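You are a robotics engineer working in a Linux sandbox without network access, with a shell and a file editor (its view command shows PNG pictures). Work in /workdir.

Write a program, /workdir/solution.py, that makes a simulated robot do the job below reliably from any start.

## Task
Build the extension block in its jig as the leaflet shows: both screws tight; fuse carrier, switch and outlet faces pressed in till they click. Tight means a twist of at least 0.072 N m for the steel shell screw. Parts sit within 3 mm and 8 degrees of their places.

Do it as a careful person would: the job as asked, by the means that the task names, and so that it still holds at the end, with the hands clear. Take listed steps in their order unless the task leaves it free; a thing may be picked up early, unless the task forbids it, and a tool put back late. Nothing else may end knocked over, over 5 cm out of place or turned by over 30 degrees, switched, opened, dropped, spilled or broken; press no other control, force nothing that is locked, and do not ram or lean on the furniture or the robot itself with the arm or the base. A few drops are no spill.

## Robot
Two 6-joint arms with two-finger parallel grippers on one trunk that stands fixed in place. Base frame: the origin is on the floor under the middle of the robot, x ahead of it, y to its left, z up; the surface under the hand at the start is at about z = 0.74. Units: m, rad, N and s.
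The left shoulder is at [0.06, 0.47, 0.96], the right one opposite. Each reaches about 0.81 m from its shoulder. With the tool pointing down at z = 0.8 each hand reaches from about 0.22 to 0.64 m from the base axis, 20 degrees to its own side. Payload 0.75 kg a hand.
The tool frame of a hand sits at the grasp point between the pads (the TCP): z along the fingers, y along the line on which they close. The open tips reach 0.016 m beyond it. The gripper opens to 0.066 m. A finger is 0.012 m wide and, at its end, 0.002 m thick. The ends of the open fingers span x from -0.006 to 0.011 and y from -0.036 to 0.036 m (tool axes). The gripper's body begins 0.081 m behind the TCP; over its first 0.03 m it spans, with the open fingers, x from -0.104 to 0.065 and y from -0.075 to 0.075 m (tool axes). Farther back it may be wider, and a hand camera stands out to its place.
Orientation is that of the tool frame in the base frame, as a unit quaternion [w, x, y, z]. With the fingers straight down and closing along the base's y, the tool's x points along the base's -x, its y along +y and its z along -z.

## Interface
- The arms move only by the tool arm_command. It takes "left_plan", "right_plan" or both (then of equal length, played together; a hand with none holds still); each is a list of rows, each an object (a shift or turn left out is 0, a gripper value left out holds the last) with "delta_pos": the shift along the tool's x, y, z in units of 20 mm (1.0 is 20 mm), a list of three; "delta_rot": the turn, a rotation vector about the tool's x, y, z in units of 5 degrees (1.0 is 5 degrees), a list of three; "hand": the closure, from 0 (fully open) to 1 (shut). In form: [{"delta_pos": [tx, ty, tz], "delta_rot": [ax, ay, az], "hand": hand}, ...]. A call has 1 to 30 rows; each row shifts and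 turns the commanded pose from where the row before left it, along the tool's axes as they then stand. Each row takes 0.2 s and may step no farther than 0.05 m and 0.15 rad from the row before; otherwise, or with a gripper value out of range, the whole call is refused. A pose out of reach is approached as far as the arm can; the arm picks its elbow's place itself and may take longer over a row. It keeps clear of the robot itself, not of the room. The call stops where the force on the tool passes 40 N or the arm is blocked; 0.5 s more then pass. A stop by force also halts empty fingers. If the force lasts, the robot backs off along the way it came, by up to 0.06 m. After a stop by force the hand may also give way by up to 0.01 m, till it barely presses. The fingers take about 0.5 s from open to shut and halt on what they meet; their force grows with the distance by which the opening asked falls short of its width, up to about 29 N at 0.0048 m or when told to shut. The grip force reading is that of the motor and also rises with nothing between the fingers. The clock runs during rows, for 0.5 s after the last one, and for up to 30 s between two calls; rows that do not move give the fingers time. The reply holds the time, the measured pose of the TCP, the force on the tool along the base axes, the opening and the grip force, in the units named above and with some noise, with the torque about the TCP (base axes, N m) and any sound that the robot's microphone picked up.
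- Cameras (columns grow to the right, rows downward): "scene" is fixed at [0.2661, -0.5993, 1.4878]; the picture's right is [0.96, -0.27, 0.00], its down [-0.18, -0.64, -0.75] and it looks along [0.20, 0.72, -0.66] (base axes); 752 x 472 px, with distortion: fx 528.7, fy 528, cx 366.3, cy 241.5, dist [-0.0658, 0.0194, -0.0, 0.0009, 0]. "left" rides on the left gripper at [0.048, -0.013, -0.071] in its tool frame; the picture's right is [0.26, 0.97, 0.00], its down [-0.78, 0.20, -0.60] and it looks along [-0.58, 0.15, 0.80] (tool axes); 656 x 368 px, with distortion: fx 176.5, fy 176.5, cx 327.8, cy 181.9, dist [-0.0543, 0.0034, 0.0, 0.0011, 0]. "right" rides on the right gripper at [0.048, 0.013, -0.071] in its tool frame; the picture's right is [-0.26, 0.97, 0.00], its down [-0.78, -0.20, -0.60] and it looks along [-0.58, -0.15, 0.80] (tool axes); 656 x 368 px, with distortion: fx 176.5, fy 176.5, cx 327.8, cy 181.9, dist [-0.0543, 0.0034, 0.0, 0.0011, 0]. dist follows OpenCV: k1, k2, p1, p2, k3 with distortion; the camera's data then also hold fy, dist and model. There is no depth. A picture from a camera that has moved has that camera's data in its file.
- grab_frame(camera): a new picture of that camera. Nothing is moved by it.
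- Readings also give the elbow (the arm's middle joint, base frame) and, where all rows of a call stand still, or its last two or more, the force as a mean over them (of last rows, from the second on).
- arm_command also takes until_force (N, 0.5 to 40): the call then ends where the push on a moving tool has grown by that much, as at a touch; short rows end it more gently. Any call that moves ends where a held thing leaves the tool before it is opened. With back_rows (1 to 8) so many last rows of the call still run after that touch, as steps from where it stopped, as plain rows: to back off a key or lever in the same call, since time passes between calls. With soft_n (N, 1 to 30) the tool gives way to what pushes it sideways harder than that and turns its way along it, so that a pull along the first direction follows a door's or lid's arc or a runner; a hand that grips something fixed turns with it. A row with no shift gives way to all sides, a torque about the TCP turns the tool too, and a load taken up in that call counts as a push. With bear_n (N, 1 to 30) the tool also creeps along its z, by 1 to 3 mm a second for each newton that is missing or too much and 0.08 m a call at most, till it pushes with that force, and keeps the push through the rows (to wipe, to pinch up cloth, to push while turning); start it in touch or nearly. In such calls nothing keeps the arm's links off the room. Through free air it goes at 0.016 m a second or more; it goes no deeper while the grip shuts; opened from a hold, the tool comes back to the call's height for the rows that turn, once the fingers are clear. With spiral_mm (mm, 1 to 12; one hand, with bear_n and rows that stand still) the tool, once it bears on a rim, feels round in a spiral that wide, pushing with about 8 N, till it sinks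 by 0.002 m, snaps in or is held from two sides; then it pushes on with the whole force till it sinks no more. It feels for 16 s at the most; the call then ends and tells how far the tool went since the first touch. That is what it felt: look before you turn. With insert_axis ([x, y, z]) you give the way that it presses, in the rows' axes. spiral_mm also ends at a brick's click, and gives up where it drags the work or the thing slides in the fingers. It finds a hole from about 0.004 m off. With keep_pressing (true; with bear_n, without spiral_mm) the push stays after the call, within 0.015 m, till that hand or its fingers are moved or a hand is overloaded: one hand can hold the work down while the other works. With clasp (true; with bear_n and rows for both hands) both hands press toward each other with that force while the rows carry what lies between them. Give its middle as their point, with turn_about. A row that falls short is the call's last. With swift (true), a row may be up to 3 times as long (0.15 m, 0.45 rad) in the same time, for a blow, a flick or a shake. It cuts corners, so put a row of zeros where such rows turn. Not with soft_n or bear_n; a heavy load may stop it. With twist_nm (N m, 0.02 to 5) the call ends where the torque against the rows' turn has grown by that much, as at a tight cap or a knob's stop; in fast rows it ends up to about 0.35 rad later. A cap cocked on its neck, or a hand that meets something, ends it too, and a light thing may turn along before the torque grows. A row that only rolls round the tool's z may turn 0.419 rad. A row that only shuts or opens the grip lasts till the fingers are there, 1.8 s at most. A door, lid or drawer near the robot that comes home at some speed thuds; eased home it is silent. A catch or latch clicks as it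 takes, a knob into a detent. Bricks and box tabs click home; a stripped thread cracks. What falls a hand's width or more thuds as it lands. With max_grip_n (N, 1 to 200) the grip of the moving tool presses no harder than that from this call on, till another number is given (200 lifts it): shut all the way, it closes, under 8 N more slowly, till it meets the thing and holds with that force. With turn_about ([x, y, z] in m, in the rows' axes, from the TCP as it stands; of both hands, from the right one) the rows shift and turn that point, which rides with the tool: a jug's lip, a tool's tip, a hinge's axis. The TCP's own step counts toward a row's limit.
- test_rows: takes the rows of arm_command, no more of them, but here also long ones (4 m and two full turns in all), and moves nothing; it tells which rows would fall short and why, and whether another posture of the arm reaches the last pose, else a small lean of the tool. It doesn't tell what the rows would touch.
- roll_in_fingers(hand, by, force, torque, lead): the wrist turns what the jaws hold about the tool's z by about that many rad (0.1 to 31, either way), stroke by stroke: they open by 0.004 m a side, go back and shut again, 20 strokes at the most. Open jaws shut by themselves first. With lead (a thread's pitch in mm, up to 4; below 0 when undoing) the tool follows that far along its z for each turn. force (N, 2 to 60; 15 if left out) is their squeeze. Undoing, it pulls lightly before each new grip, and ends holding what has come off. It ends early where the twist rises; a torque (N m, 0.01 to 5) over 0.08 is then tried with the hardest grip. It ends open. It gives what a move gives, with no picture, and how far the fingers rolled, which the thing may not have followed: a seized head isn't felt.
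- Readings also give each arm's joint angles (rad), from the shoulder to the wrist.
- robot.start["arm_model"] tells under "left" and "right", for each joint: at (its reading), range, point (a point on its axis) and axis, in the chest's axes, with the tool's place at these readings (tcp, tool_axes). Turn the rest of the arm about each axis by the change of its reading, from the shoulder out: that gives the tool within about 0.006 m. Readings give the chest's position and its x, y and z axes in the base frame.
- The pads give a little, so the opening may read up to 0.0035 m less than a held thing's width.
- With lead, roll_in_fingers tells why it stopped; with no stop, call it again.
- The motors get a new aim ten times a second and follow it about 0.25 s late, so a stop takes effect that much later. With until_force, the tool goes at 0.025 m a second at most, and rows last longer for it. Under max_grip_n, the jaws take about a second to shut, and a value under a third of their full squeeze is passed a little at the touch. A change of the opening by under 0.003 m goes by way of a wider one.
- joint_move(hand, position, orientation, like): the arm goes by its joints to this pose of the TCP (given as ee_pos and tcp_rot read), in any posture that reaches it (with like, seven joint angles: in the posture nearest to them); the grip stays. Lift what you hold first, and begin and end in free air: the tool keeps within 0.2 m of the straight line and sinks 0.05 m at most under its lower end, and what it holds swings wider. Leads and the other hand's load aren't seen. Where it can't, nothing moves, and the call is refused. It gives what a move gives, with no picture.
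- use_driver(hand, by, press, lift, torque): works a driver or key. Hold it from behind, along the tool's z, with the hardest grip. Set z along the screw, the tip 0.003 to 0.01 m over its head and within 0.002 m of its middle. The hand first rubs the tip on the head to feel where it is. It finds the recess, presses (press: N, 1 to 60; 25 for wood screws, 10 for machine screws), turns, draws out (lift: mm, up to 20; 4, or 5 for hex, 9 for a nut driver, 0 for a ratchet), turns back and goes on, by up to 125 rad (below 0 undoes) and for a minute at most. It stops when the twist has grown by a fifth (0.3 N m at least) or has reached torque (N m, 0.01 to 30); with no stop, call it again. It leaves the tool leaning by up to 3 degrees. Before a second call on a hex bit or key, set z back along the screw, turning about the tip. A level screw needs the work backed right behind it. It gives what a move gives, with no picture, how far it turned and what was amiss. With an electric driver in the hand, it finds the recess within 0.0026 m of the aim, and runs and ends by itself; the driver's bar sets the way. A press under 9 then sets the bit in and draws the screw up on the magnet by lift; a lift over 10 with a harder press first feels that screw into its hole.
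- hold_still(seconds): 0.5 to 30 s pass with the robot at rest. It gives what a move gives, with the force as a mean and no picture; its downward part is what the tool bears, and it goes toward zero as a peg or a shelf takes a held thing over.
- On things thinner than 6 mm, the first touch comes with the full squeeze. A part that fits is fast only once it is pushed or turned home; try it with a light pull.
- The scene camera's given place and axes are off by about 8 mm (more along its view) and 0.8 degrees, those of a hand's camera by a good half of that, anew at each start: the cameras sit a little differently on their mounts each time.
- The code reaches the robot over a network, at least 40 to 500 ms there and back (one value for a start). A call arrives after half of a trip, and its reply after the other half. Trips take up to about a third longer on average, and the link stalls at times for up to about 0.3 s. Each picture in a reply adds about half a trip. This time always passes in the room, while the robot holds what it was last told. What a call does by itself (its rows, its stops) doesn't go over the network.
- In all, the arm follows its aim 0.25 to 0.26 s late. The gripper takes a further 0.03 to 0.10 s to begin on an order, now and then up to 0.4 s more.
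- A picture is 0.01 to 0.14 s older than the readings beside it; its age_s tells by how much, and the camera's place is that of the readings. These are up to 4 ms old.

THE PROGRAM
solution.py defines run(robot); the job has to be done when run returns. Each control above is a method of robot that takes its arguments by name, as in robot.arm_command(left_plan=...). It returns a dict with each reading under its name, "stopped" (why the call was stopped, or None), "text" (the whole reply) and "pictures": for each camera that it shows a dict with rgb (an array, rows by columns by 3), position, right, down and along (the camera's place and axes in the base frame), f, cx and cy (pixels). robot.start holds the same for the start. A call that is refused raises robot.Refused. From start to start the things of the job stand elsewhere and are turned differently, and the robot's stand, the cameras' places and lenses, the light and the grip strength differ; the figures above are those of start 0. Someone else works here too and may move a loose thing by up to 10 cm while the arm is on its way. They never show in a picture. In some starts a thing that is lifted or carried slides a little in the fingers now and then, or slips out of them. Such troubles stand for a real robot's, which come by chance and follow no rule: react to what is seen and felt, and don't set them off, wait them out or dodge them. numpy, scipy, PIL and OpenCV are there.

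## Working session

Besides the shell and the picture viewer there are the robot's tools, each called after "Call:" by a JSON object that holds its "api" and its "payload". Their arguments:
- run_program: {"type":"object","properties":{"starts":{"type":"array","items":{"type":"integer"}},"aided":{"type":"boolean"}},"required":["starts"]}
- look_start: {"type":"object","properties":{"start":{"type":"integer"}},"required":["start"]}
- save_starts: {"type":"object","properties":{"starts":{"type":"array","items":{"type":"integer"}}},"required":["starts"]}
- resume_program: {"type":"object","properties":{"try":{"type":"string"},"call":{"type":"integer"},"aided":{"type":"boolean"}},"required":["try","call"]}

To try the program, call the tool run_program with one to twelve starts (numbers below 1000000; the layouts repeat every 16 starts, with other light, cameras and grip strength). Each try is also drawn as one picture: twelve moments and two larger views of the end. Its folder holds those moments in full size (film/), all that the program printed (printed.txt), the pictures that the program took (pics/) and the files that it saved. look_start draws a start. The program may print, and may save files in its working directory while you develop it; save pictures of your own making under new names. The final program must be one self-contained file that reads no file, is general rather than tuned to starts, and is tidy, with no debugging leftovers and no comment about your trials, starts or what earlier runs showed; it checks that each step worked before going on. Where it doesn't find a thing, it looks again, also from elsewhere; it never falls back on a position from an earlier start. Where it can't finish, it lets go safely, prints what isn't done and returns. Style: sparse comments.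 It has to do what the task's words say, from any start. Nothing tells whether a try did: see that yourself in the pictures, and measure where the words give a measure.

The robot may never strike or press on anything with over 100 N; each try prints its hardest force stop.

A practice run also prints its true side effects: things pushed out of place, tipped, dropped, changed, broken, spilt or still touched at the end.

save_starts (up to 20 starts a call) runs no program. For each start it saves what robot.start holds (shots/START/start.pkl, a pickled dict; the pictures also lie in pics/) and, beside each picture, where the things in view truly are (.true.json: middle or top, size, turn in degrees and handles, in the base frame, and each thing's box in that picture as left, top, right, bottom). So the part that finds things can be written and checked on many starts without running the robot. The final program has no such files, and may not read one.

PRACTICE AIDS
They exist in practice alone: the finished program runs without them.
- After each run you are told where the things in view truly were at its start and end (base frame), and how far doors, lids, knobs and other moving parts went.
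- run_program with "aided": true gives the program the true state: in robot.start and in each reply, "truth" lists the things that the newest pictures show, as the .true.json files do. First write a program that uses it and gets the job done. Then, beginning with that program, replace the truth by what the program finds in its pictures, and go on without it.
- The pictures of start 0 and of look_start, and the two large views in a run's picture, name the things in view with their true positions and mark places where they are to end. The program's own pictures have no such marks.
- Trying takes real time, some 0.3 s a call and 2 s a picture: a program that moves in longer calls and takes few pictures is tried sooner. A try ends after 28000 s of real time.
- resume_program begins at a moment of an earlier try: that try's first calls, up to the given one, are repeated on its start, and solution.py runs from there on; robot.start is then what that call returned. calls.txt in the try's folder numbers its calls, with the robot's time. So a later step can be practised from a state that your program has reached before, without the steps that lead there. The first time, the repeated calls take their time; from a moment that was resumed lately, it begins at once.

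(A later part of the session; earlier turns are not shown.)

```bash
cd /workdir; cat src/40_arm.py src/50_survey.py
```

```text
# ---------------------------------------------------------------- one arm

class Trouble(Exception):
    """A step did not work out; the caller retries."""


class Lost(Trouble):
    """The part is not where it was thought to be."""


OPEN = .066
STIFFNESS = np.array([65, 200, 200, 40, 200, 13])
PARKED = {side: pose(downward(np.pi), [.27, sign * .47, 1.09]) for side, sign in (('left', 1), ('right', -1))}


def quaternion_pose(position, q):
    w, v = q[0], np.array(q[1:], float)
    return pose(rot(unit(v) * 2 * np.arctan2(norm(v), w)), position)


def camera_pose(picture):
    u, _, vt = np.linalg.svd(np.array([picture['right'], picture['down'], picture['along']]).T)
    return pose(u @ vt, picture['position'])


def between(A, B, step, turn=.08):
    """Poses on the straight way from A to B, without A."""
    way = gap(A, B)
    n = int(max(1, np.ceil(norm(way[:3]) / step), np.ceil(norm(way[3:]) / turn)))
    return [nudged(A, way * k / n) for k in range(1, n + 1)]


class Arm:
    """Poses are true ones: the readings plus the joint offsets that the calibration finds."""

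    def __init__(self, robot, side):
        self.robot, self.side, self.sounds = robot, side, []
        self.offset = self.usual_offset = np.zeros(6)
        self.read(robot.start)
        self.aim, self.goal = self.read_pose, self.q
        self.heading = self.slack = self.lag = np.zeros(6)
        self.opening, self.part = OPEN, None
        self.picture = robot.start['pictures'][side]
        self.given_mount = inv(self.read_pose) @ camera_pose(self.picture)
        self.mount = self.seen_mount = self.given_mount
        self.masks, self.mat_colour = {}, None

    def read(self, reply):
        self.reply = reply
        self.read_pose = quaternion_pose(reply[self.side + '_ee_pos'], reply[self.side + '_tcp_rot'])
        self.width = reply[self.side + '_gripper_width']
        self.sounds += re.findall(r'snap|pop|crack', ' '.join(re.findall(r'heard: .*', reply['text'])))

    @property
    def q(self):
        return inverse(self.side, self.read_pose) + self.offset

    @property
    def T(self):
        return forward(self.side, self.q)

    def correct(self, offset):
        self.goal, self.offset = self.goal - self.offset + offset, offset

    def points(self):
        load = [apply(inv(self.part.grip), self.part.kind.skin)] if self.part else []
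        return np.vstack([hand_points(self.opening), *load])

    def friction(self, q):
        """How far each joint's command has to lead it."""
        reach = np.hypot(*(chain(self.side, q)[2] - SHOULDER[self.side])[:2])
        band = .003 + .02 * reach
        return np.array([0, .005 - band, -.0065, 0, 0, 0]) + self.heading * [.0046, band, .0065, .0035, .003, .006]

    def send(self, aims, hand=None, **options):
        """Plays commanded poses; returns why the arm stopped early, if it did."""
        steps = []
        for T in aims:
            steps += between(steps[-1] if steps else self.aim, T, .047, .145)
        for first in range(0, len(steps), 30):
            rows = []
            for T in steps[first:first + 30]:
                move, self.aim = inv(self.aim) @ T, T
                rows.append({'delta_pos': (move[:3, 3] / .02).tolist(), 'delta_rot': (rotvec(move) / (5 * DEG)).tolist()})
                if hand is not None:
                    rows[-1]['hand'] = float(hand)
            self.read(self.robot.arm_command(**{self.side + '_plan': rows}, **options))
            if self.reply['stopped']:
                self.aim, self.goal = self.read_pose, self.q
                return self.reply['stopped']
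            if 'out of reach' in self.reply['text']:
                self.aim, self.goal = self.command(self.q), self.q
                return 'out of reach'

    def command(self, q, push=(0, 0, 0)):
        """The pose to ask for: each joint is led by its friction and by the force to be exerted."""
        lead = jacobian(self.side, q, forward(self.side, q)[:3, 3])[:3].T @ push / STIFFNESS
        return forward(self.side, q - self.offset + self.friction(q) + self.lag + lead)

    def play(self, path, opening=None, force=(0, 0, 0), **options):
        aims = []
        for q in path:
            self.slack = np.clip(self.slack + (q - self.goal) / 5e-4, -1, 1)
            self.heading, self.goal = np.where(np.abs(self.slack) == 1, self.slack, self.heading), q
            aims.append(self.command(q, force))
        if opening is not None:
            self.opening = opening
        return self.send(aims, None if opening is None else 1 - opening / OPEN, **options)

    def move(self, *poses, step=.012, fine=False, **options):
        return self.play(self.line(*poses, step=step, fine=fine), **options)

    def stay(self, rows, **options):
        return self.play([self.goal] * rows, **options)

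    def settle(self):
        """Goes on from where the arm is; the waist rests in the middle of its friction."""
        self.goal = self.q
        self.heading, self.slack = self.heading * [0, 1, 1, 1, 1, 1], self.slack * [0, 1, 1, 1, 1, 1]

    def relax(self):
        """Goes on from where the arm is, with all joints in the middle of their friction, where none creeps."""
        self.goal = self.q
        self.heading = self.slack = np.zeros(6)

    def reset(self):
        """The commanded pose drifts and cannot be read; after a move by the joints it is the measured one."""
        self.relax()
        self.lag = np.zeros(6)
        T = self.read_pose
        self.read(self.robot.joint_move(hand=self.side, position=T[:3, 3].tolist(),
                                        orientation=np.roll(Rotation.from_matrix(T[:3, :3]).as_quat(), 1).tolist(),
                                        like=list(self.reply[self.side + '_joint angles'])))
        self.aim, self.goal = self.read_pose, self.q

    def trim(self):
        """Learns from how far the free arm has missed its goal."""
        self.lag = np.clip(self.lag + (self.goal - self.q) * [0, .8, .6, .6, .6, .6], -.02, .02)
        self.settle()

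    def without_waist(self, T):
        """T swung about the fingertips into the arm's present plane, since the waist only moves in jerks."""
        tips, wrist, waist = apply(T, .022 * Z), apply(T, -HAND * Z), self.goal[0]
        for _ in range(2):
            swing = level(waist + np.pi / 2) @ (wrist - SHOULDER[self.side]) / (wrist - tips)[2]
            T = nudged(T, np.r_[0, 0, 0, level(waist) * swing], tips)
            wrist = apply(T, -HAND * Z)
        return T

    def line(self, *poses, step=.012, fine=False, start=None):
        ends = [forward(self.side, self.goal) if start is None else start]
        ends += [self.without_waist(T) if fine else T for T in poses]
        return [inverse(self.side, T) for a, b in zip(ends, ends[1:]) for T in between(a, b, step)]

    def sweep(self, q0, q1, step=.012):
        """The straight way in joint space, without its start."""
        probes = [forward(self.side, q) for q in np.linspace(q0, q1, 5)]
        steps = np.array([gap(a, b) for a, b in zip(probes, probes[1:])])
        n = int(np.ceil(4 * max(norm(steps[:, :3]).max(), norm(steps[:, 3:]).max() * .15, 1e-6) / step))
        return np.linspace(q0, q1, n + 1)[1:]

    def raised(self, q, height):
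        T = forward(self.side, q)
        T[2, 3] = max(T[2, 3], height)
        inward = unit((SHOULDER[self.side] - T[:3, 3]) * [1, 1, 0])
        for pull in np.arange(0, .2, .01):
            if inverse(self.side, shifted(T, inward * pull))[2] > .6:
                break
        return np.clip(inverse(self.side, shifted(T, inward * pull)), LOWEST, HIGHEST)

    def route(self, goal, obstacles, margin):
        """Joint positions between which the straight ways to the goal are free, or None."""
        points, start = self.points(), self.goal
        ends = [(obstacles.arm_clearance(self.side, q, points), forward(self.side, q)[:3, 3]) for q in (start, goal)]

        def free(q):
            tip = forward(self.side, q)[:3, 3]
            need = min(margin, *(clearance - .002 + .1 * norm(tip - end) for clearance, end in ends))
            return obstacles.arm_clearance(self.side, q, points) > need

        def clear(*way):
            return all(free(q) for a, b in zip(way, way[1:]) for path in [self.sweep(a, b)]
                       for k in (2, 0, 1, 3) for q in path[k::4])

        low = max(end[2] for _, end in ends)
        for via in [[]] + [[self.raised(start, z), self.raised(goal, z)] for z in (low + .025, .88, .94, 1.02) if z > low]:
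            if clear(start, *via, goal):
                return [start, *via, goal]
        trees = [[start]], [[goal]]
        for k in range(500):
            own, other = trees[k % 2], trees[1 - k % 2]
            way = own[RANDOM.integers(len(own))]
            step = (RANDOM.normal(size=6) + [0, 0, 1, 0, 0, 0]) * [.04, .04, .04, .2, .2, .4] * RANDOM.uniform(.2, 1.3)
            q = inverse(self.side, nudged(forward(self.side, way[-1]), step))
            if allowed(q) and norm(q - way[-1]) < 1.5 and clear(way[-1], q):
                own.append(way + [q])
                rest = min(other, key=lambda end: norm(end[-1] - q) - 5 * forward(self.side, end[-1])[2, 3])
                if clear(q, rest[-1]):
                    way = (own[-1] + rest[::-1])[::1 - 2 * (k % 2)]
                    for i in range(len(way) - 2, 0, -1):
                        if clear(way[i - 1], way[i + 1]):
                            del way[i]
                    return way

    def paced(self, way, obstacles):
        """One joint position for each row; slow where there is little room."""
        points, rows = self.points(), []
        for a, b in zip(way, way[1:]):
            path = np.vstack([a, self.sweep(a, b)])
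            poses = [forward(self.side, q) for q in path]
            steps = np.array([gap(P, Q) for P, Q in zip(poses, poses[1:])])
            speed = np.clip([.7 * obstacles.arm_clearance(self.side, q, points) for q in path[1:]], .012, .036)
            time = np.r_[0, np.cumsum(np.maximum(norm(steps[:, :3]), norm(steps[:, 3:]) * .27) / speed + 1e-6)]
            ticks = np.linspace(0, time[-1], int(time[-1]) + 2)[1:]
            rows += [a + (b - a) * share for share in np.interp(ticks, time, np.linspace(0, 1, len(time)))] + [b]
        return rows

    def look(self):
        self.picture = self.robot.grab_frame(camera=self.side)['pictures'][self.side]
        return self.view()

    def view(self):
        view = View(self.picture, np.eye(4))
        view.arm, view.width = self, self.width
        view.read_q = inverse(self.side, camera_pose(self.picture) @ inv(self.given_mount))
        self.locate(view)
        key = round(self.width / MM)
        if key not in self.masks:
            self.masks[key] = hand_mask(view, self.seen_mount, key * MM)
        view.range = self.masks[key]
        return view

    def locate(self, view):
        view.tool = forward(self.side, view.read_q + self.offset)
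        view.T = view.tool @ self.mount

    def find_camera(self, pictures):
        self.seen_mount, score = find_mount([View(p, self.given_mount) for p in pictures], self.width)
        self.mount, self.masks = self.seen_mount, {}
        return score


# ---------------------------------------------------------------- finding the board, calibrating, looking around

USUAL_JIG = at(550, 20, 752, -90 * DEG)
AREA = ((-320, 320), (-285, 190))
DOUBT = np.r_[np.tile([.025] * 3 + [.06] * 3 + [.0006] * 3 + [.004] * 3, 2), .1, .1, .002, .1]


def find_mat(view):
    """The jig's pose from one picture, without more than a rough idea of where it stands."""
    cell = 8
    xs, ys = np.arange(-520, 521, cell), np.arange(-380, 301, cell)
    ground = np.stack([*np.meshgrid(xs, ys), np.zeros((len(ys), len(xs)))], -1) * MM
    fits = []
    for yaw in np.arange(-12, 13, 4) * DEG:
        frame = USUAL_JIG @ at(yaw=yaw)
        points = apply(frame, ground)
        green = np.where(sample(view.channel('green'), view.project(points)) > .06, 1., -1.) * view.sees(points)
        inner, outer = (cv2.boxFilter(green, -1, ((MAT[2] + rim) // cell | 1, (MAT[3] + rim) // cell | 1), normalize=False)
                        for rim in (0, 80))
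        score = (3 * inner - 2 * outer) - 1e3 * (norm(ground - [0, MAT[1] * MM, 0]) > .2)
        row, column = np.unravel_index(score.argmax(), score.shape)
        fits.append((score.max(), frame @ at(xs[column], ys[row] - MAT[1])))
    results = []
    for _, T in sorted(fits, key=lambda f: -f[0])[:3]:
        results.append(fit([MAT_SHAPE], T, [view], (25, 25, 15, 4, 4, 4), (24, 18, 12, 8, 5, 3)))
    return max(results, key=lambda r: r.score)


class Survey:
    """Keeps the arms calibrated against the board and plans where to look from."""

    def __init__(self, robot):
        self.arms = {side: Arm(robot, side) for side in SHOULDER}
        self.jig = self.home = USUAL_JIG
        self.views, self.solution = [], np.zeros(len(DOUBT))

    def furniture(self, sunk=0):
        home, jig = self.home, self.jig
        leaflet = home @ pose(rot(-X * 30 * DEG), np.array([0, 128, -BOARD_THICKNESS]) * MM)
        return ([STAND, block(home, (-900, 900), (-300, 500), (-100, -BOARD_THICKNESS - sunk), name='bench'),
                 block(leaflet, (-245, 245), (0, 30), (0, 300), name='leaflet'),
                 block(leaflet, (250, 830), (-10, 30), (0, 300), name='leaflet'),
                 block(leaflet, (-800, -320), (-20, 30), (0, 300), name='leaflet'),
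                 block(home, (312, 850), (-170, 80), (-12, 0), name='neighbour'),
                 block(home, (350, 850), (-170, 80), (0, 40), name='neighbour'),
                 block(home, (-770, -330), (-150, 50), (-12, 0), name='neighbour'),
                 block(home, (-770, -348), (-150, 50), (0, 42), name='neighbour'),
                 around(jig, box(*BOARD, -20, -sunk), 'board')]
                + driver(home, 334, 24) + driver(jig, 237, -107)
                + [around(jig, solid, 'fixture') for solid in STOPS + FIXTURES[:2]])

    def obstacles(self):
        return Obstacles(self.furniture() + [block(self.jig, (-300, 330), (-280, 130), (0, 35))])

    def go(self, arm, goal, opening=None, margin=.02):
        for other in self.arms.values():
            if other is not arm and norm(other.T[:3, 3] - PARKED[other.side][:3, 3]) > .05:
                self.travel(other, inverse(other.side, PARKED[other.side]), None, margin)
        self.travel(arm, goal, opening, margin)

    def travel(self, arm, goal, opening, margin):
        arm.correct(arm.usual_offset)
        obstacles = self.obstacles()
        way = arm.route(goal, obstacles, margin)
        if way is None:
            raise Trouble('no free way')
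        arm.lag = np.zeros(6)
        if arm.play(arm.paced(way, obstacles), opening):
            raise Trouble('the arm was stopped on its way')

    def adopt(self, x):
        """x: joint offsets, camera mounts and the jig's pose, each in units of its doubt."""
        self.solution, x = x, x * DOUBT
        for arm, own in zip(self.arms.values(), x[:24].reshape(2, 12)):
            arm.usual_offset, arm.mount = own[:6], nudged(arm.seen_mount, own[6:], .016 * Z)
            arm.correct(arm.usual_offset)
        self.jig = self.home = nudged(USUAL_JIG, np.r_[x[24:27], 0, 0, x[27]])
        for view in self.views:
            view.arm.locate(view)

    def slopes(self):
        """How the jig moves, as each view has it, with the calibration's unknowns."""
        x, jig, cameras, columns = self.solution, self.jig, [view.T for view in self.views], []
        for change in np.eye(len(x)) * .01:
            self.adopt(x + change)
            columns.append([gap(jig, T @ inv(view.T) @ self.jig) * 100 for T, view in zip(cameras, self.views)])
        self.adopt(x)
        return np.transpose(columns, (1, 2, 0))

    def calibrate(self, spans):
        """Brings the mat's and the lower shell's edges into place in all views at once."""
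        slopes = self.slopes()
        for span in spans:
            terms = []
            for view, slope in zip(self.views, slopes):
                for shape in [MAT_SHAPE] + [LOWER] * (span < 7):
                    edges = shape.edges(self.jig, view)
                    if len(edges.points) > 5:
                        J, *rest = edge_terms(view, shape, self.jig, edges, span, self.jig[:3, 3])
                        terms.append((J @ slope, *rest))
            self.adopt(self.solution + pull_to_edges(terms, span, np.eye(len(DOUBT)) * 4, self.solution)[0])

    def start_from(self, view, jig):
        """Makes the calibration agree with the jig as the newest view shows it."""
        seen, weight = inv(view.T) @ jig, certainty((1, 1, 1, .5, .5, .5))
        for _ in range(3):
            slopes = self.slopes()
            info = np.eye(len(DOUBT)) + sum(slope.T @ weight @ slope for slope in slopes)
            pull = slopes[-1].T @ weight @ gap(self.jig, view.T @ seen)
            self.adopt(self.solution + np.linalg.solve(info, pull - self.solution))

    def first_look(self, arm):
        sign = np.sign(SHOULDER[arm.side][1])
        for x, y, z, yaw, pitch in ((.44, .13, 1.05, 0, -25), (.4, .05, 1.08, 0, -35), (.36, .15, 1.08, 180, 0),
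                                    (.45, .2, 1.08, -40, -30)):
            goal = inverse(arm.side, pose(downward(sign * yaw * DEG, pitch * DEG), [x, sign * y, z]))
            self.go(arm, goal, OPEN)
            pictures = [arm.picture]
            arm.look()
            arm.find_camera(pictures + [arm.picture])
            view = arm.view()
            found = find_mat(view)
            if found.score > .5:
                self.views.append(view)
                self.start_from(view, found.T)
                return self.calibrate((6, 4, 3))
        raise Trouble('the work board was not found')

    def sight(self, arm, q, points, obstacles):
        """Pixels per millimetre with which the camera would show each point."""
        view = View(arm.picture, forward(arm.side, q) @ arm.mount)
        view.range = arm.masks[min(arm.masks, key=lambda key: abs(key * MM - arm.opening))]
        offset = view.T[:3, 3] - points
        sharp = view.K[0, 0] * MM / norm(offset) * np.sqrt(np.maximum(unit(offset)[:, 2], 0)) * view.sees(points)
        good = sharp > 0
        if good.any():
            sharp[good] *= ~obstacles.hide(view.T[:3, 3], points[good])
        return sharp

    def viewpoints(self, arm, targets, distances, count, margin):
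        """Random free arm positions that have one of the targets in view."""
        obstacles, points, found = self.obstacles(), arm.points(), []
        for _ in range(40 * count):
            R = rot(level(RANDOM.uniform(0, 360) * DEG) * RANDOM.uniform(0, 38) * DEG)
            R = R @ downward(RANDOM.uniform(0, 360) * DEG)
            eye = arm.mount[:3, 3] + unit(Z + X * RANDOM.uniform(-.3, .1)) * RANDOM.uniform(*distances)
            q = inverse(arm.side, pose(R, targets[RANDOM.integers(len(targets))] - R @ eye))
            if allowed(q) and q[2] > .6 and q[4] > .5 and obstacles.arm_clearance(arm.side, q, points) > margin:
                found.append(q)
                if len(found) == count:
                    break
        return found

    def tour(self, arm, points, count, distances, screens, margin):
        """Goes to the places that show the points best, each from more than one side; yields at each."""
        options = self.viewpoints(arm, points, distances, 20 + 18 * count, margin)
        if not options:
            return
        sights = np.minimum([self.sight(arm, q, points, screens) for q in options], .136 / distances[0]) ** 2
        sides = unit(np.array([(forward(arm.side, q) @ arm.mount)[:3, 3] for q in options]) - points.mean(0))
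        best, fresh, chosen = np.zeros((2, len(points))), np.ones(len(options)), []
        for _ in range(min(count, len(options))):
            gain = (np.maximum(sights - best[0], 0) + .6 * (np.clip(sights, best[1], best[0]) - best[1]) + .1 * sights)
            k = np.argmax((gain.sum(1) + 1e-6) * fresh)
            chosen.append(options[k])
            best = np.sort(np.vstack([best, sights[k]]), 0)[:0:-1]
            fresh *= np.minimum(norm(sides - sides[k]) / .6, 1)
        while chosen:
            q = chosen.pop(int(np.argmin([norm((q - arm.goal) * [3, 3, 2, 1, 1, 1]) for q in chosen])))
            try:
                self.go(arm, q, OPEN, .85 * margin)
            except Trouble:
                continue
            yield

    def tour_half(self, arm):
        xs, ys = (np.arange(low + 20, high, 40) for low, high in AREA)
        points = apply(self.home, np.array([[x, y, 0] for x in xs for y in ys]) * MM)
        mine = norm(points - SHOULDER[arm.side]) < norm(points - SHOULDER[arm.side] * [1, -1, 1]) + .05
        drivers = Obstacles([b for b in self.furniture() if b.name == 'driver'])
        return self.tour(arm, points[mine], 7, (.16, .32), drivers, .04)

    def scan(self):
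        """Looks at the whole work area from several sides with both hands, calibrating on the way."""
        for arm in self.arms.values():
            self.first_look(arm)
            for done, _ in enumerate(self.tour_half(arm)):
                self.views.append(arm.look())
                self.calibrate((16, 10, 6) if done < 3 else (8, 4))
        self.calibrate((4, 3, 2, 1.5))
```

```bash
cd /workdir; cat src/55_finding.py
```

```text
# ---------------------------------------------------------------- finding the parts

# Red over green, blue over green and brightness, as logarithms relative to the mat: their means and spreads.
COLOURS = {
    'mat': ((0, 0, 0), (.045, .035, .45)),
    'bench': ((.26, -.02, .35), (.035, .027, .25)),
    'wood': ((.42, -.27, .1), (.08, .07, .4)),
    'white': ((.23, .02, .72), (.035, .027, .17)),
    'grey': ((.21, .07, -.2), (.04, .035, .33)),
    'black': ((.17, .03, -1.1), (.09, .08, .3)),
    'red': ((1.2, -.05, -.5), (.3, .1, .5)),
    'blue': ((-.25, .45, -.1), (.17, .1, .5)),
    'pink': ((.44, .06, .45), (.06, .04, .35)),
    'brass': ((.33, -.65, -.6), (.1, .17, .5)),
}
SURE = .85


def tints(view):
    logs = cv2.GaussianBlur(np.log(view.rgb + np.float32(8)), (0, 0), .6)
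    raw = cv2.transform(logs, np.array([[1, -1, 0], [0, -1, 1], [1 / 3] * 3]))
    few = raw[::3, ::3][view.range[::3, ::3] > 0]
    if view.arm.mat_colour is None:
        view.arm.mat_colour = np.median(few[(few[:, 0] < -.07) & (few[:, 1] < .05)], 0)
    mat = few[(np.abs(few - view.arm.mat_colour) < (.06, .06, .6)).all(1)]
    return raw - (np.median(mat, 0) if len(mat) > 300 else view.arm.mat_colour)


def spots(view, tint):
    """How much each pixel differs from nearly all of a ring around it, as a screw's do."""
    rows, columns = np.indices(view.range.shape, np.float32)
    drop = sum(k * w for k, w in zip(((columns - view.K[0, 2]) / view.K[0, 0], (rows - view.K[1, 2]) / view.K[1, 1], 1),
                                     -view.T[2, :3]))
    radius = np.clip(view.K[0, 0] * .0105 * drop / (view.T[2, 3] - USUAL_JIG[2, 3]), 3, 40).astype(np.float32)
    scaled = tint / np.float32([.1, .06, .17])
    differences = []
    for angle in np.arange(12) * 30 * DEG:
        other = cv2.remap(scaled, columns + radius * float(np.cos(angle)), rows + radius * float(np.sin(angle)),
                          cv2.INTER_LINEAR, borderMode=cv2.BORDER_REPLICATE)
        differences.append(cv2.transform((other - scaled) ** 2, np.ones((1, 3))))
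    third = np.partition(np.dstack(differences), 2)[..., 2]
    return third / (third + .7) / (1 + ((tint[..., 0] - .21) / .14) ** 4 + ((tint[..., 1] - .03) / .1) ** 4)


def chance(view, colours):
    """A picture of how likely each pixel has one of the colours, from 0 to 255."""
    if 'mat' not in view.cache:
        tint = tints(view)
        odds = {name: 1 / (1 + cv2.transform((tint - np.float32(mean)) ** 2, np.array([spread]) ** -2.) / 6) ** 4
                for name, (mean, spread) in COLOURS.items()}
        total = sum(odds.values()) + 1e-5
        view.cache.update({name: (255 * part / total).astype(np.uint8) for name, part in odds.items()})
    if colours == ['steel'] and 'steel' not in view.cache:
        view.cache['steel'] = (255 * spots(view, tints(view))).astype(np.uint8)
    return sum(view.cache[name] for name in colours)


def masked(view, solids, behind=False):
    """The view with the given convex solids blanked out, or only what lies behind them."""
    view = copy.copy(view)
    view.range = view.range.copy()
    for points in solids:
        offset = points - view.T[:3, 3]
        if (offset @ view.T[:3, 2] > .33 * norm(offset)).any():
            hull, cover = cv2.convexHull(view.project(points).round().astype(np.int32)), np.zeros(view.range.shape, np.uint8)
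            cv2.polylines(cv2.fillConvexPoly(cover, hull, 1), [hull], True, 1, 3)
            np.minimum(view.range, np.int16(behind * norm(offset.mean(0)[:2]) / MM), view.range, where=cover > 0)
    return view


def presence(kind, views, points):
    """How well the views agree that each point (an array of rows and columns) has the kind's colour."""
    total, weight = 0, 2.5
    for view in views:
        uv = view.project(points)
        near = view.sees(points, uv) * .32 / norm(points - view.T[:3, 3]) ** 2
        total = total + near * sample(chance(view, kind.colours), uv, cv2.INTER_LINEAR) / 255
        weight = weight + near
    return total / weight


def peaks(kind, image, cell):
    """Where a map of the kind's colour looks like the kind seen from above."""
    if kind is not UPPER:
        return cv2.GaussianBlur(image, (0, 0), .15 * kind.size / cell)
    best = 0
    for yaw in np.arange(0, 360, 6) * DEG:
        kernel = np.zeros((65, 65))
        for points, sign in (kind.inner, 1), (kind.outer, -1):
            index = (points @ rot(Z * yaw).T / cell).round().astype(int) + 32
            np.add.at(kernel, (index[:, 1], index[:, 0]), sign / len(points))
        best = np.maximum(best, cv2.filter2D(cv2.GaussianBlur(image, (0, 0), .8), -1, kernel))
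    return best


def agreement(kind, T, views):
    """How much more of the kind's colour lies within its outline than around it; likewise for its patch."""
    sums = np.zeros((4, 2))
    for view in views:
        ray = unit(apply(T, kind.middle) - view.T[:3, 3])
        u = unit(np.cross(ray, T[:3, np.argmax(kind.high - kind.low)] + 1e-3))
        axes = np.array([u, np.cross(ray, u)])
        flat = (kind.outer @ T[:3, :3].T) @ axes.T
        grid = np.stack(np.meshgrid(*np.linspace(flat.min(0), flat.max(0), 36).T), -1).reshape(-1, 2)
        points = apply(T, kind.middle) + grid @ axes
        points = points[view.sees(points)]
        if len(points) < 30:
            continue
        origin = apply(inv(T), view.T[:3, 3])
        rays = unit(apply(inv(T), points) - origin)
        depth = kind.shape.cast(origin, rays)[0]
        uv, weight = view.project(points)[None], norm(origin) ** -2
        groups = [(depth < 9, depth == 9, kind.colours)]
        if kind.patch:
            hits = (origin + rays * depth[:, None]) / MM
            on = ((hits > kind.patch[0].min(0)) & (hits < kind.patch[0].max(0))).all(1)
            groups.append((on, ~on & (depth < 9), kind.patch[1]))
        for k, (inside, outside, colours) in enumerate(groups):
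            values = sample(chance(view, colours), uv, cv2.INTER_LINEAR)[0] / 255
            sums[2 * k:2 * k + 2] += [[weight * values[where].sum(), weight * where.sum()] for where in (inside, outside)]
    means = sums[:, 0] / (sums[:, 1] + 1e-9)
    return means[0] - means[1], means[2] - means[3]


def inside_board(points):
    """How far each point (jig frame) lies within the board's outline."""
    return (np.array(BOARD[2:]) / 2 * MM - np.abs(points[..., :2] - np.array(BOARD[:2]) * MM)).min(-1)


def flat_poses(kind):
    if kind is SCREW:
        return [np.eye(3), rot(Y * 81.5 * DEG), rot(Y * np.pi)]
    sides = [rot(X * np.pi / 2), rot(Y * np.pi / 2)] + [rot(-X * np.pi / 2), rot(-Y * np.pi / 2)] * (kind is SLEEVE)
    return [np.eye(3), rot(X * np.pi)] + sides[:{FACE: 0, UPPER: 0, STRIP: 1}.get(kind, 4)]


class Finder(Survey):
    def __init__(self, robot):
        super().__init__(robot)
        self.parts = []

    def resting(self, kind, R, spots):
        """The heights of a part's middle at which it touches the board or the bench."""
        rims = np.vstack([fill(*zip(solid.min(0), solid.max(0)), 14 if kind.size < .1 else 30) for solid in
                          kind.shape.solids]) * MM if kind is not SCREW else kind.shape.corners
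        points = (rims - kind.middle) @ np.swapaxes(R, -1, -2) + (spots * [1, 1, 0])[..., None, :]
        ground = self.jig[2, 3] - BOARD_THICKNESS * MM * (inside_board(apply(inv(self.jig), points)) < .0025)
        return (ground - points[..., 2]).max(-1)

    def guesses(self, kind, views, spot, loose):
        """Poses near the spot that fill the space of the kind's colour, found by random climbing."""
        cell = np.clip(kind.size / 50, .0015, .004)
        reach = .62 * kind.size + .014
        low = np.r_[spot[:2] - reach, self.jig[2, 3] - .013]
        shape = (np.array([2 * reach, 2 * reach, .08 if loose else .058]) / cell).astype(int)
        cells = low + cell * np.moveaxis(np.indices(shape), 0, -1)
        volume = presence(kind, views, cells.reshape(shape[0], -1, 3)).reshape(shape)
        probes = np.vstack([kind.inner, kind.outer])
        weights = np.r_[np.full(len(kind.inner), 1 / len(kind.inner)), np.full(len(kind.outer), -1 / len(kind.outer))]

        def rate(R, p):
            rest = self.resting(kind, R, p)
            p[..., 2] = np.maximum(p[..., 2], rest) if loose else rest
            index = np.clip((probes @ np.swapaxes(R, -1, -2) + (p - low)[..., None, :]) / cell + .5, 0, shape - 1)
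            return volume[tuple(np.moveaxis(index.astype(int), -1, 0))] @ weights

        def turns(vectors):
            return Rotation.from_rotvec(vectors.reshape(-1, 3)).as_matrix().reshape(*vectors.shape, 3)

        flats = flat_poses(kind)
        tips = flats + [np.eye(3)] * 2 + flats[1:] * loose
        sector = np.tile(np.arange(4), len(tips))
        tilting = np.repeat(np.arange(len(tips)) >= len(flats), 4)
        lean = np.c_[tilting, tilting, 0 * tilting][:, None] * min(.45, .025 / kind.size)
        size = (len(sector), 70, 3)
        R = (turns(RANDOM.normal(size=size) * lean)
             @ turns(Z * (sector[:, None, None] + RANDOM.random(size)[..., :1]) * np.pi / 2) @ np.repeat(tips, 4, 0)[:, None])
        p = spot + RANDOM.normal(size=size) * (.003 + .06 * kind.size)
        for scale in np.geomspace(1, .1, 10):
            score = rate(R, p)
            pick = np.arange(len(R)), score.argmax(1)
            R, p, score = R[pick], p[pick], score[pick]
            noise = RANDOM.normal(size=(2, len(R), 24, 3)) * scale * (np.arange(24) > 0)[:, None]
            found = sorted(zip(score, tilting, R, p), key=lambda entry: .03 * entry[1] - entry[0])
            R = turns(noise[0] * (lean * .5 + Z * min(.35, .03 / kind.size))) @ R[:, None]
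            p = p[:, None] + noise[1] * (.003 + .03 * kind.size)
        poses = []
        for score, tilted, R, p in found:
            T = pose(R, p - R @ kind.middle)
            if score > max(.7 * found[0][0], .05) and not any(
                    norm(gap(T, other @ twin)[3:]) < .25 and flat != tilted for other, flat in poses for twin in kind.twins):
                poses.append((T, not tilted))
        return poses[:8]

    def weigh(self, kind, T, flat, views, spread=None):
        """Fits a guess to the edges and rates it."""
        spread = spread or ((3, 3, .6, .3, .3, 8) if flat else (3, 3, 2, 8, 8, 8))
        found = fit([kind.shape], T, views, spread, (3, 2, 1.5), pivot=kind.middle)
        found.colour, patch = agreement(kind, found.T, views)
        found.flat = flat
        found.worth = (found.score + .7 * found.colour + .3 * patch + .04 * flat + .02 * np.round(found.T[2, 2]))
        return found

    def identify(self, kind, views, spot, loose=False):
        points = spot + lattice([kind.size * .4 / MM] * 2 + [0], kind.size * .4 / MM)
        sights = [view.sees(points).mean() ** 2 / norm(view.T[:3, 3] - spot) for view in views]
        views = [views[k] for k in np.argsort(sights)[::-1] if sights[k] > .1][:7]
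        fits = [self.weigh(kind, T, flat, views[:4]) for T, flat in self.guesses(kind, views, spot, loose)] if views else []
        return max(fits, key=lambda found: found.worth, default=None)

    def screened(self, kind, views, others):
        """The views without what could be taken for the kind."""
        solids = [solid for part in others for solid in part.solids() if part.kind is kind or kind in (SLEEVE, SCREW)]
        if kind in (UPPER, SLEEVE, SCREW):
            solids += [apply(self.jig, solid * MM) for solid in (slab(220, 56, 6, 0, 18), box(-100, 0, 10, 10, 0, 27),
                                                                 box(79, 0, 10, 10, 0, 27))]
        tall = [apply(frame, solid * MM) for frame, x, y in ((self.jig, 237, -107), (self.home, 334, 24))
                for solid in (box(x, y, 30, 30, 0, 58), box(x, y, 32, 32, 108, 208))]
        return [masked(masked(view, solids), tall, True) for view in views]

    def detect(self, kind, views, others, count, loose=False, margin=-12):
        """The likeliest parts of a kind in the views, the best first."""
        cell = 2 if kind is SCREW else 4
        xs, ys = (np.arange(low - margin, high + margin, cell) for low, high in AREA)
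        ground = apply(self.home, np.stack([*np.meshgrid(xs, ys), np.zeros((len(ys), len(xs)))], -1) * MM)
        ground[..., 2] -= BOARD_THICKNESS * MM * (inside_board(apply(inv(self.jig), ground)) < 0)
        views, found = self.screened(kind, views, others), []
        heights = {SCREW: (.004, .017), UPPER: (.011, .022)}.get(kind, (.012,)) + (.025, .034) * loose
        layers = [peaks(kind, presence(kind, views, ground + Z * h), cell * MM) for h in heights]
        score, layer = np.max(layers, 0), np.argmax(layers, 0)
        walls = Obstacles([b for b in self.furniture() if b.name in ('leaflet', 'neighbour')])
        for _ in range(count + 10):
            peak = np.unravel_index(score.argmax(), score.shape)
            spot = ground[peak] + Z * heights[layer[peak]]
            if score[peak] < .05 or sum(f.worth > .95 for f in found) >= count or len(found) > count + 3:
                break
            score[norm(ground - ground[peak]) < .008 + .25 * kind.size] = 0
            best = self.identify(kind, views, spot, loose) if walls.distances(spot[None]).min() > 0 else None
            if best:
                found.append(best)
                views = [masked(view, Part(kind, best.T).solids()) for view in views] if best.worth > .75 else views
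                score[norm((ground - apply(best.T, kind.middle))[..., :2]) < .5 * kind.size * (best.worth > .75)] = 0
        return sorted(found, key=lambda f: -f.worth)

    def shell(self):
        return CLOSED if any(part.kind is UPPER and part.seat is not None for part in self.parts) else LOWER

    def look(self, arm, exact=False, again=False):
        """A close picture, in which the board, or the shell alone, tells where the hand truly is."""
        view = arm.look()
        if arm.part:
            arm.part.T = view.tool @ inv(arm.part.grip)
        clear = [masked(view, [solid for part in self.parts if part.kind is not UPPER or part.seat is None
                               for solid in part.solids()])]
        shell, pivot, T = self.shell(), apply(inv(self.jig), apply(view.tool, .02 * Z)), self.jig
        exact = exact and len(shell.edges(T, clear[0]).points) > 150
        if not (exact and again):
            T = fit([MAT_SHAPE], T, clear, (2, 2, 1.2, .25, .25, .25), (8, 5), pivot=pivot).T
            found = fit([MAT_SHAPE, shell], T, clear, (1.5, 1.5, 1, .2, .2, .2), (4, 3, 2), pivot=pivot)
            T = found.T
        if exact:
            shifts = lattice((2, 2, 1) if again else (6, 6, 2), 1)
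            T = shifted(T, shifts[(edge_match(shell, T, clear, shifts, 1., 200) - (norm(shifts) / .04) ** 2).argmax()])
            found = fit([shell], T, clear, (2, 2, 2, .6, .6, .6), (3, 2, 1.5, 1.5, 1.2), pivot=pivot)
            T = found.T
        arm.correct(wrap(inverse(arm.side, self.jig @ inv(T) @ view.tool) - view.read_q))
        before = view.tool  #D
        arm.locate(view)
        note('   look', found.score, int(found.count), (gap(before, view.tool) * 1e3).round(1))  #D
        picture(view, [(MAT_SHAPE, self.jig), (shell, self.jig)], 'look')  #D
        return view

    def inspect(self, spot, reach, count, distances):
        """Pictures of a spot's surroundings from several sides."""
        arm = min(self.arms.values(), key=lambda arm: norm(spot - SHOULDER[arm.side]))
        points = np.r_[spot[:2], self.jig[2, 3] + .008] + lattice((reach, reach, 0), reach / 2)
        screens = Obstacles([b for b in self.obstacles().blocks if b.name in ('driver', 'shell', 'neighbour')])
        return [self.look(arm) for _ in self.tour(arm, points, count, distances, screens, .03)]

    def find(self, part, views=(), spots=None):
        """Looks for a part until close pictures confirm it: where it was, then around there, then everywhere."""
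        kind, views, loose = part.kind, list(views), not views
        others = [other for other in self.parts if other is not part]
        spots, tried, best = [part.centre] if spots is None else list(spots), [], None
        for scope in 'near', 'wide', 'wide', None:
            for spot in spots:
                close = self.inspect(spot, 400 * kind.size + 8, 3, (.12 + .3 * kind.size, .17 + .3 * kind.size))
                found = self.identify(kind, self.screened(kind, close, others), spot, loose)
                note('  find', kind.name, scope, found and (found.worth, found.score, found.colour), found and DEV.robot.err(kind, found.T))  #D
                [picture(view, [(kind.shape, found.T)], 'find') for view in close if found]  #D
                if found and found.worth > SURE:
                    return part.place(found.T)
                best = found if found and (best is None or found.worth > best.worth) else best
                views, tried = views + close, tried + [spot]
            if scope == 'near':
                views += self.inspect(part.centre, 120, 3, (.17, .28))
            elif scope:
                views = [self.look(arm) for arm in self.arms.values() for _ in self.tour_half(arm)]
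            spots = [apply(found.T, kind.middle) for found in self.detect(kind, views, others, 1, loose, 0)] if scope else []
            spots = [spot for spot in spots if scope == 'wide' or all(norm(spot - old) > .008 for old in tried)][:2]
        if best is None or best.worth < .6:
            raise Trouble(f'the {kind.name} was not found')
        part.place(best.T)

    def take_stock(self):
        doubts = []
        for kind in FACE, FUSE, SWITCH, STRIP, UPPER, SLEEVE, SCREW:
            count = len(kind.seats)
            found = self.detect(kind, self.views, self.parts, count)
            spare = [apply(f.T, kind.middle) for f in found[count:count + 2]]
            for k in range(count):
                part = Part(kind, found[k].T if k < len(found) else self.jig @ at(0, -110))
                self.parts.append(part)
                note('stock', kind.name, k < len(found) and (round(found[k].worth, 2), found[k].flat), DEV.robot.err(kind, part.T))  #D
                if k >= len(found) or found[k].worth < 1 or part.T[2, 2] < .7:
                    doubts.append((part, [part.centre] + spare))
        for view in self.views:
            view.cache.clear()
        for part, spots in doubts:
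            self.find(part, self.views, spots)
        self.views = []
```

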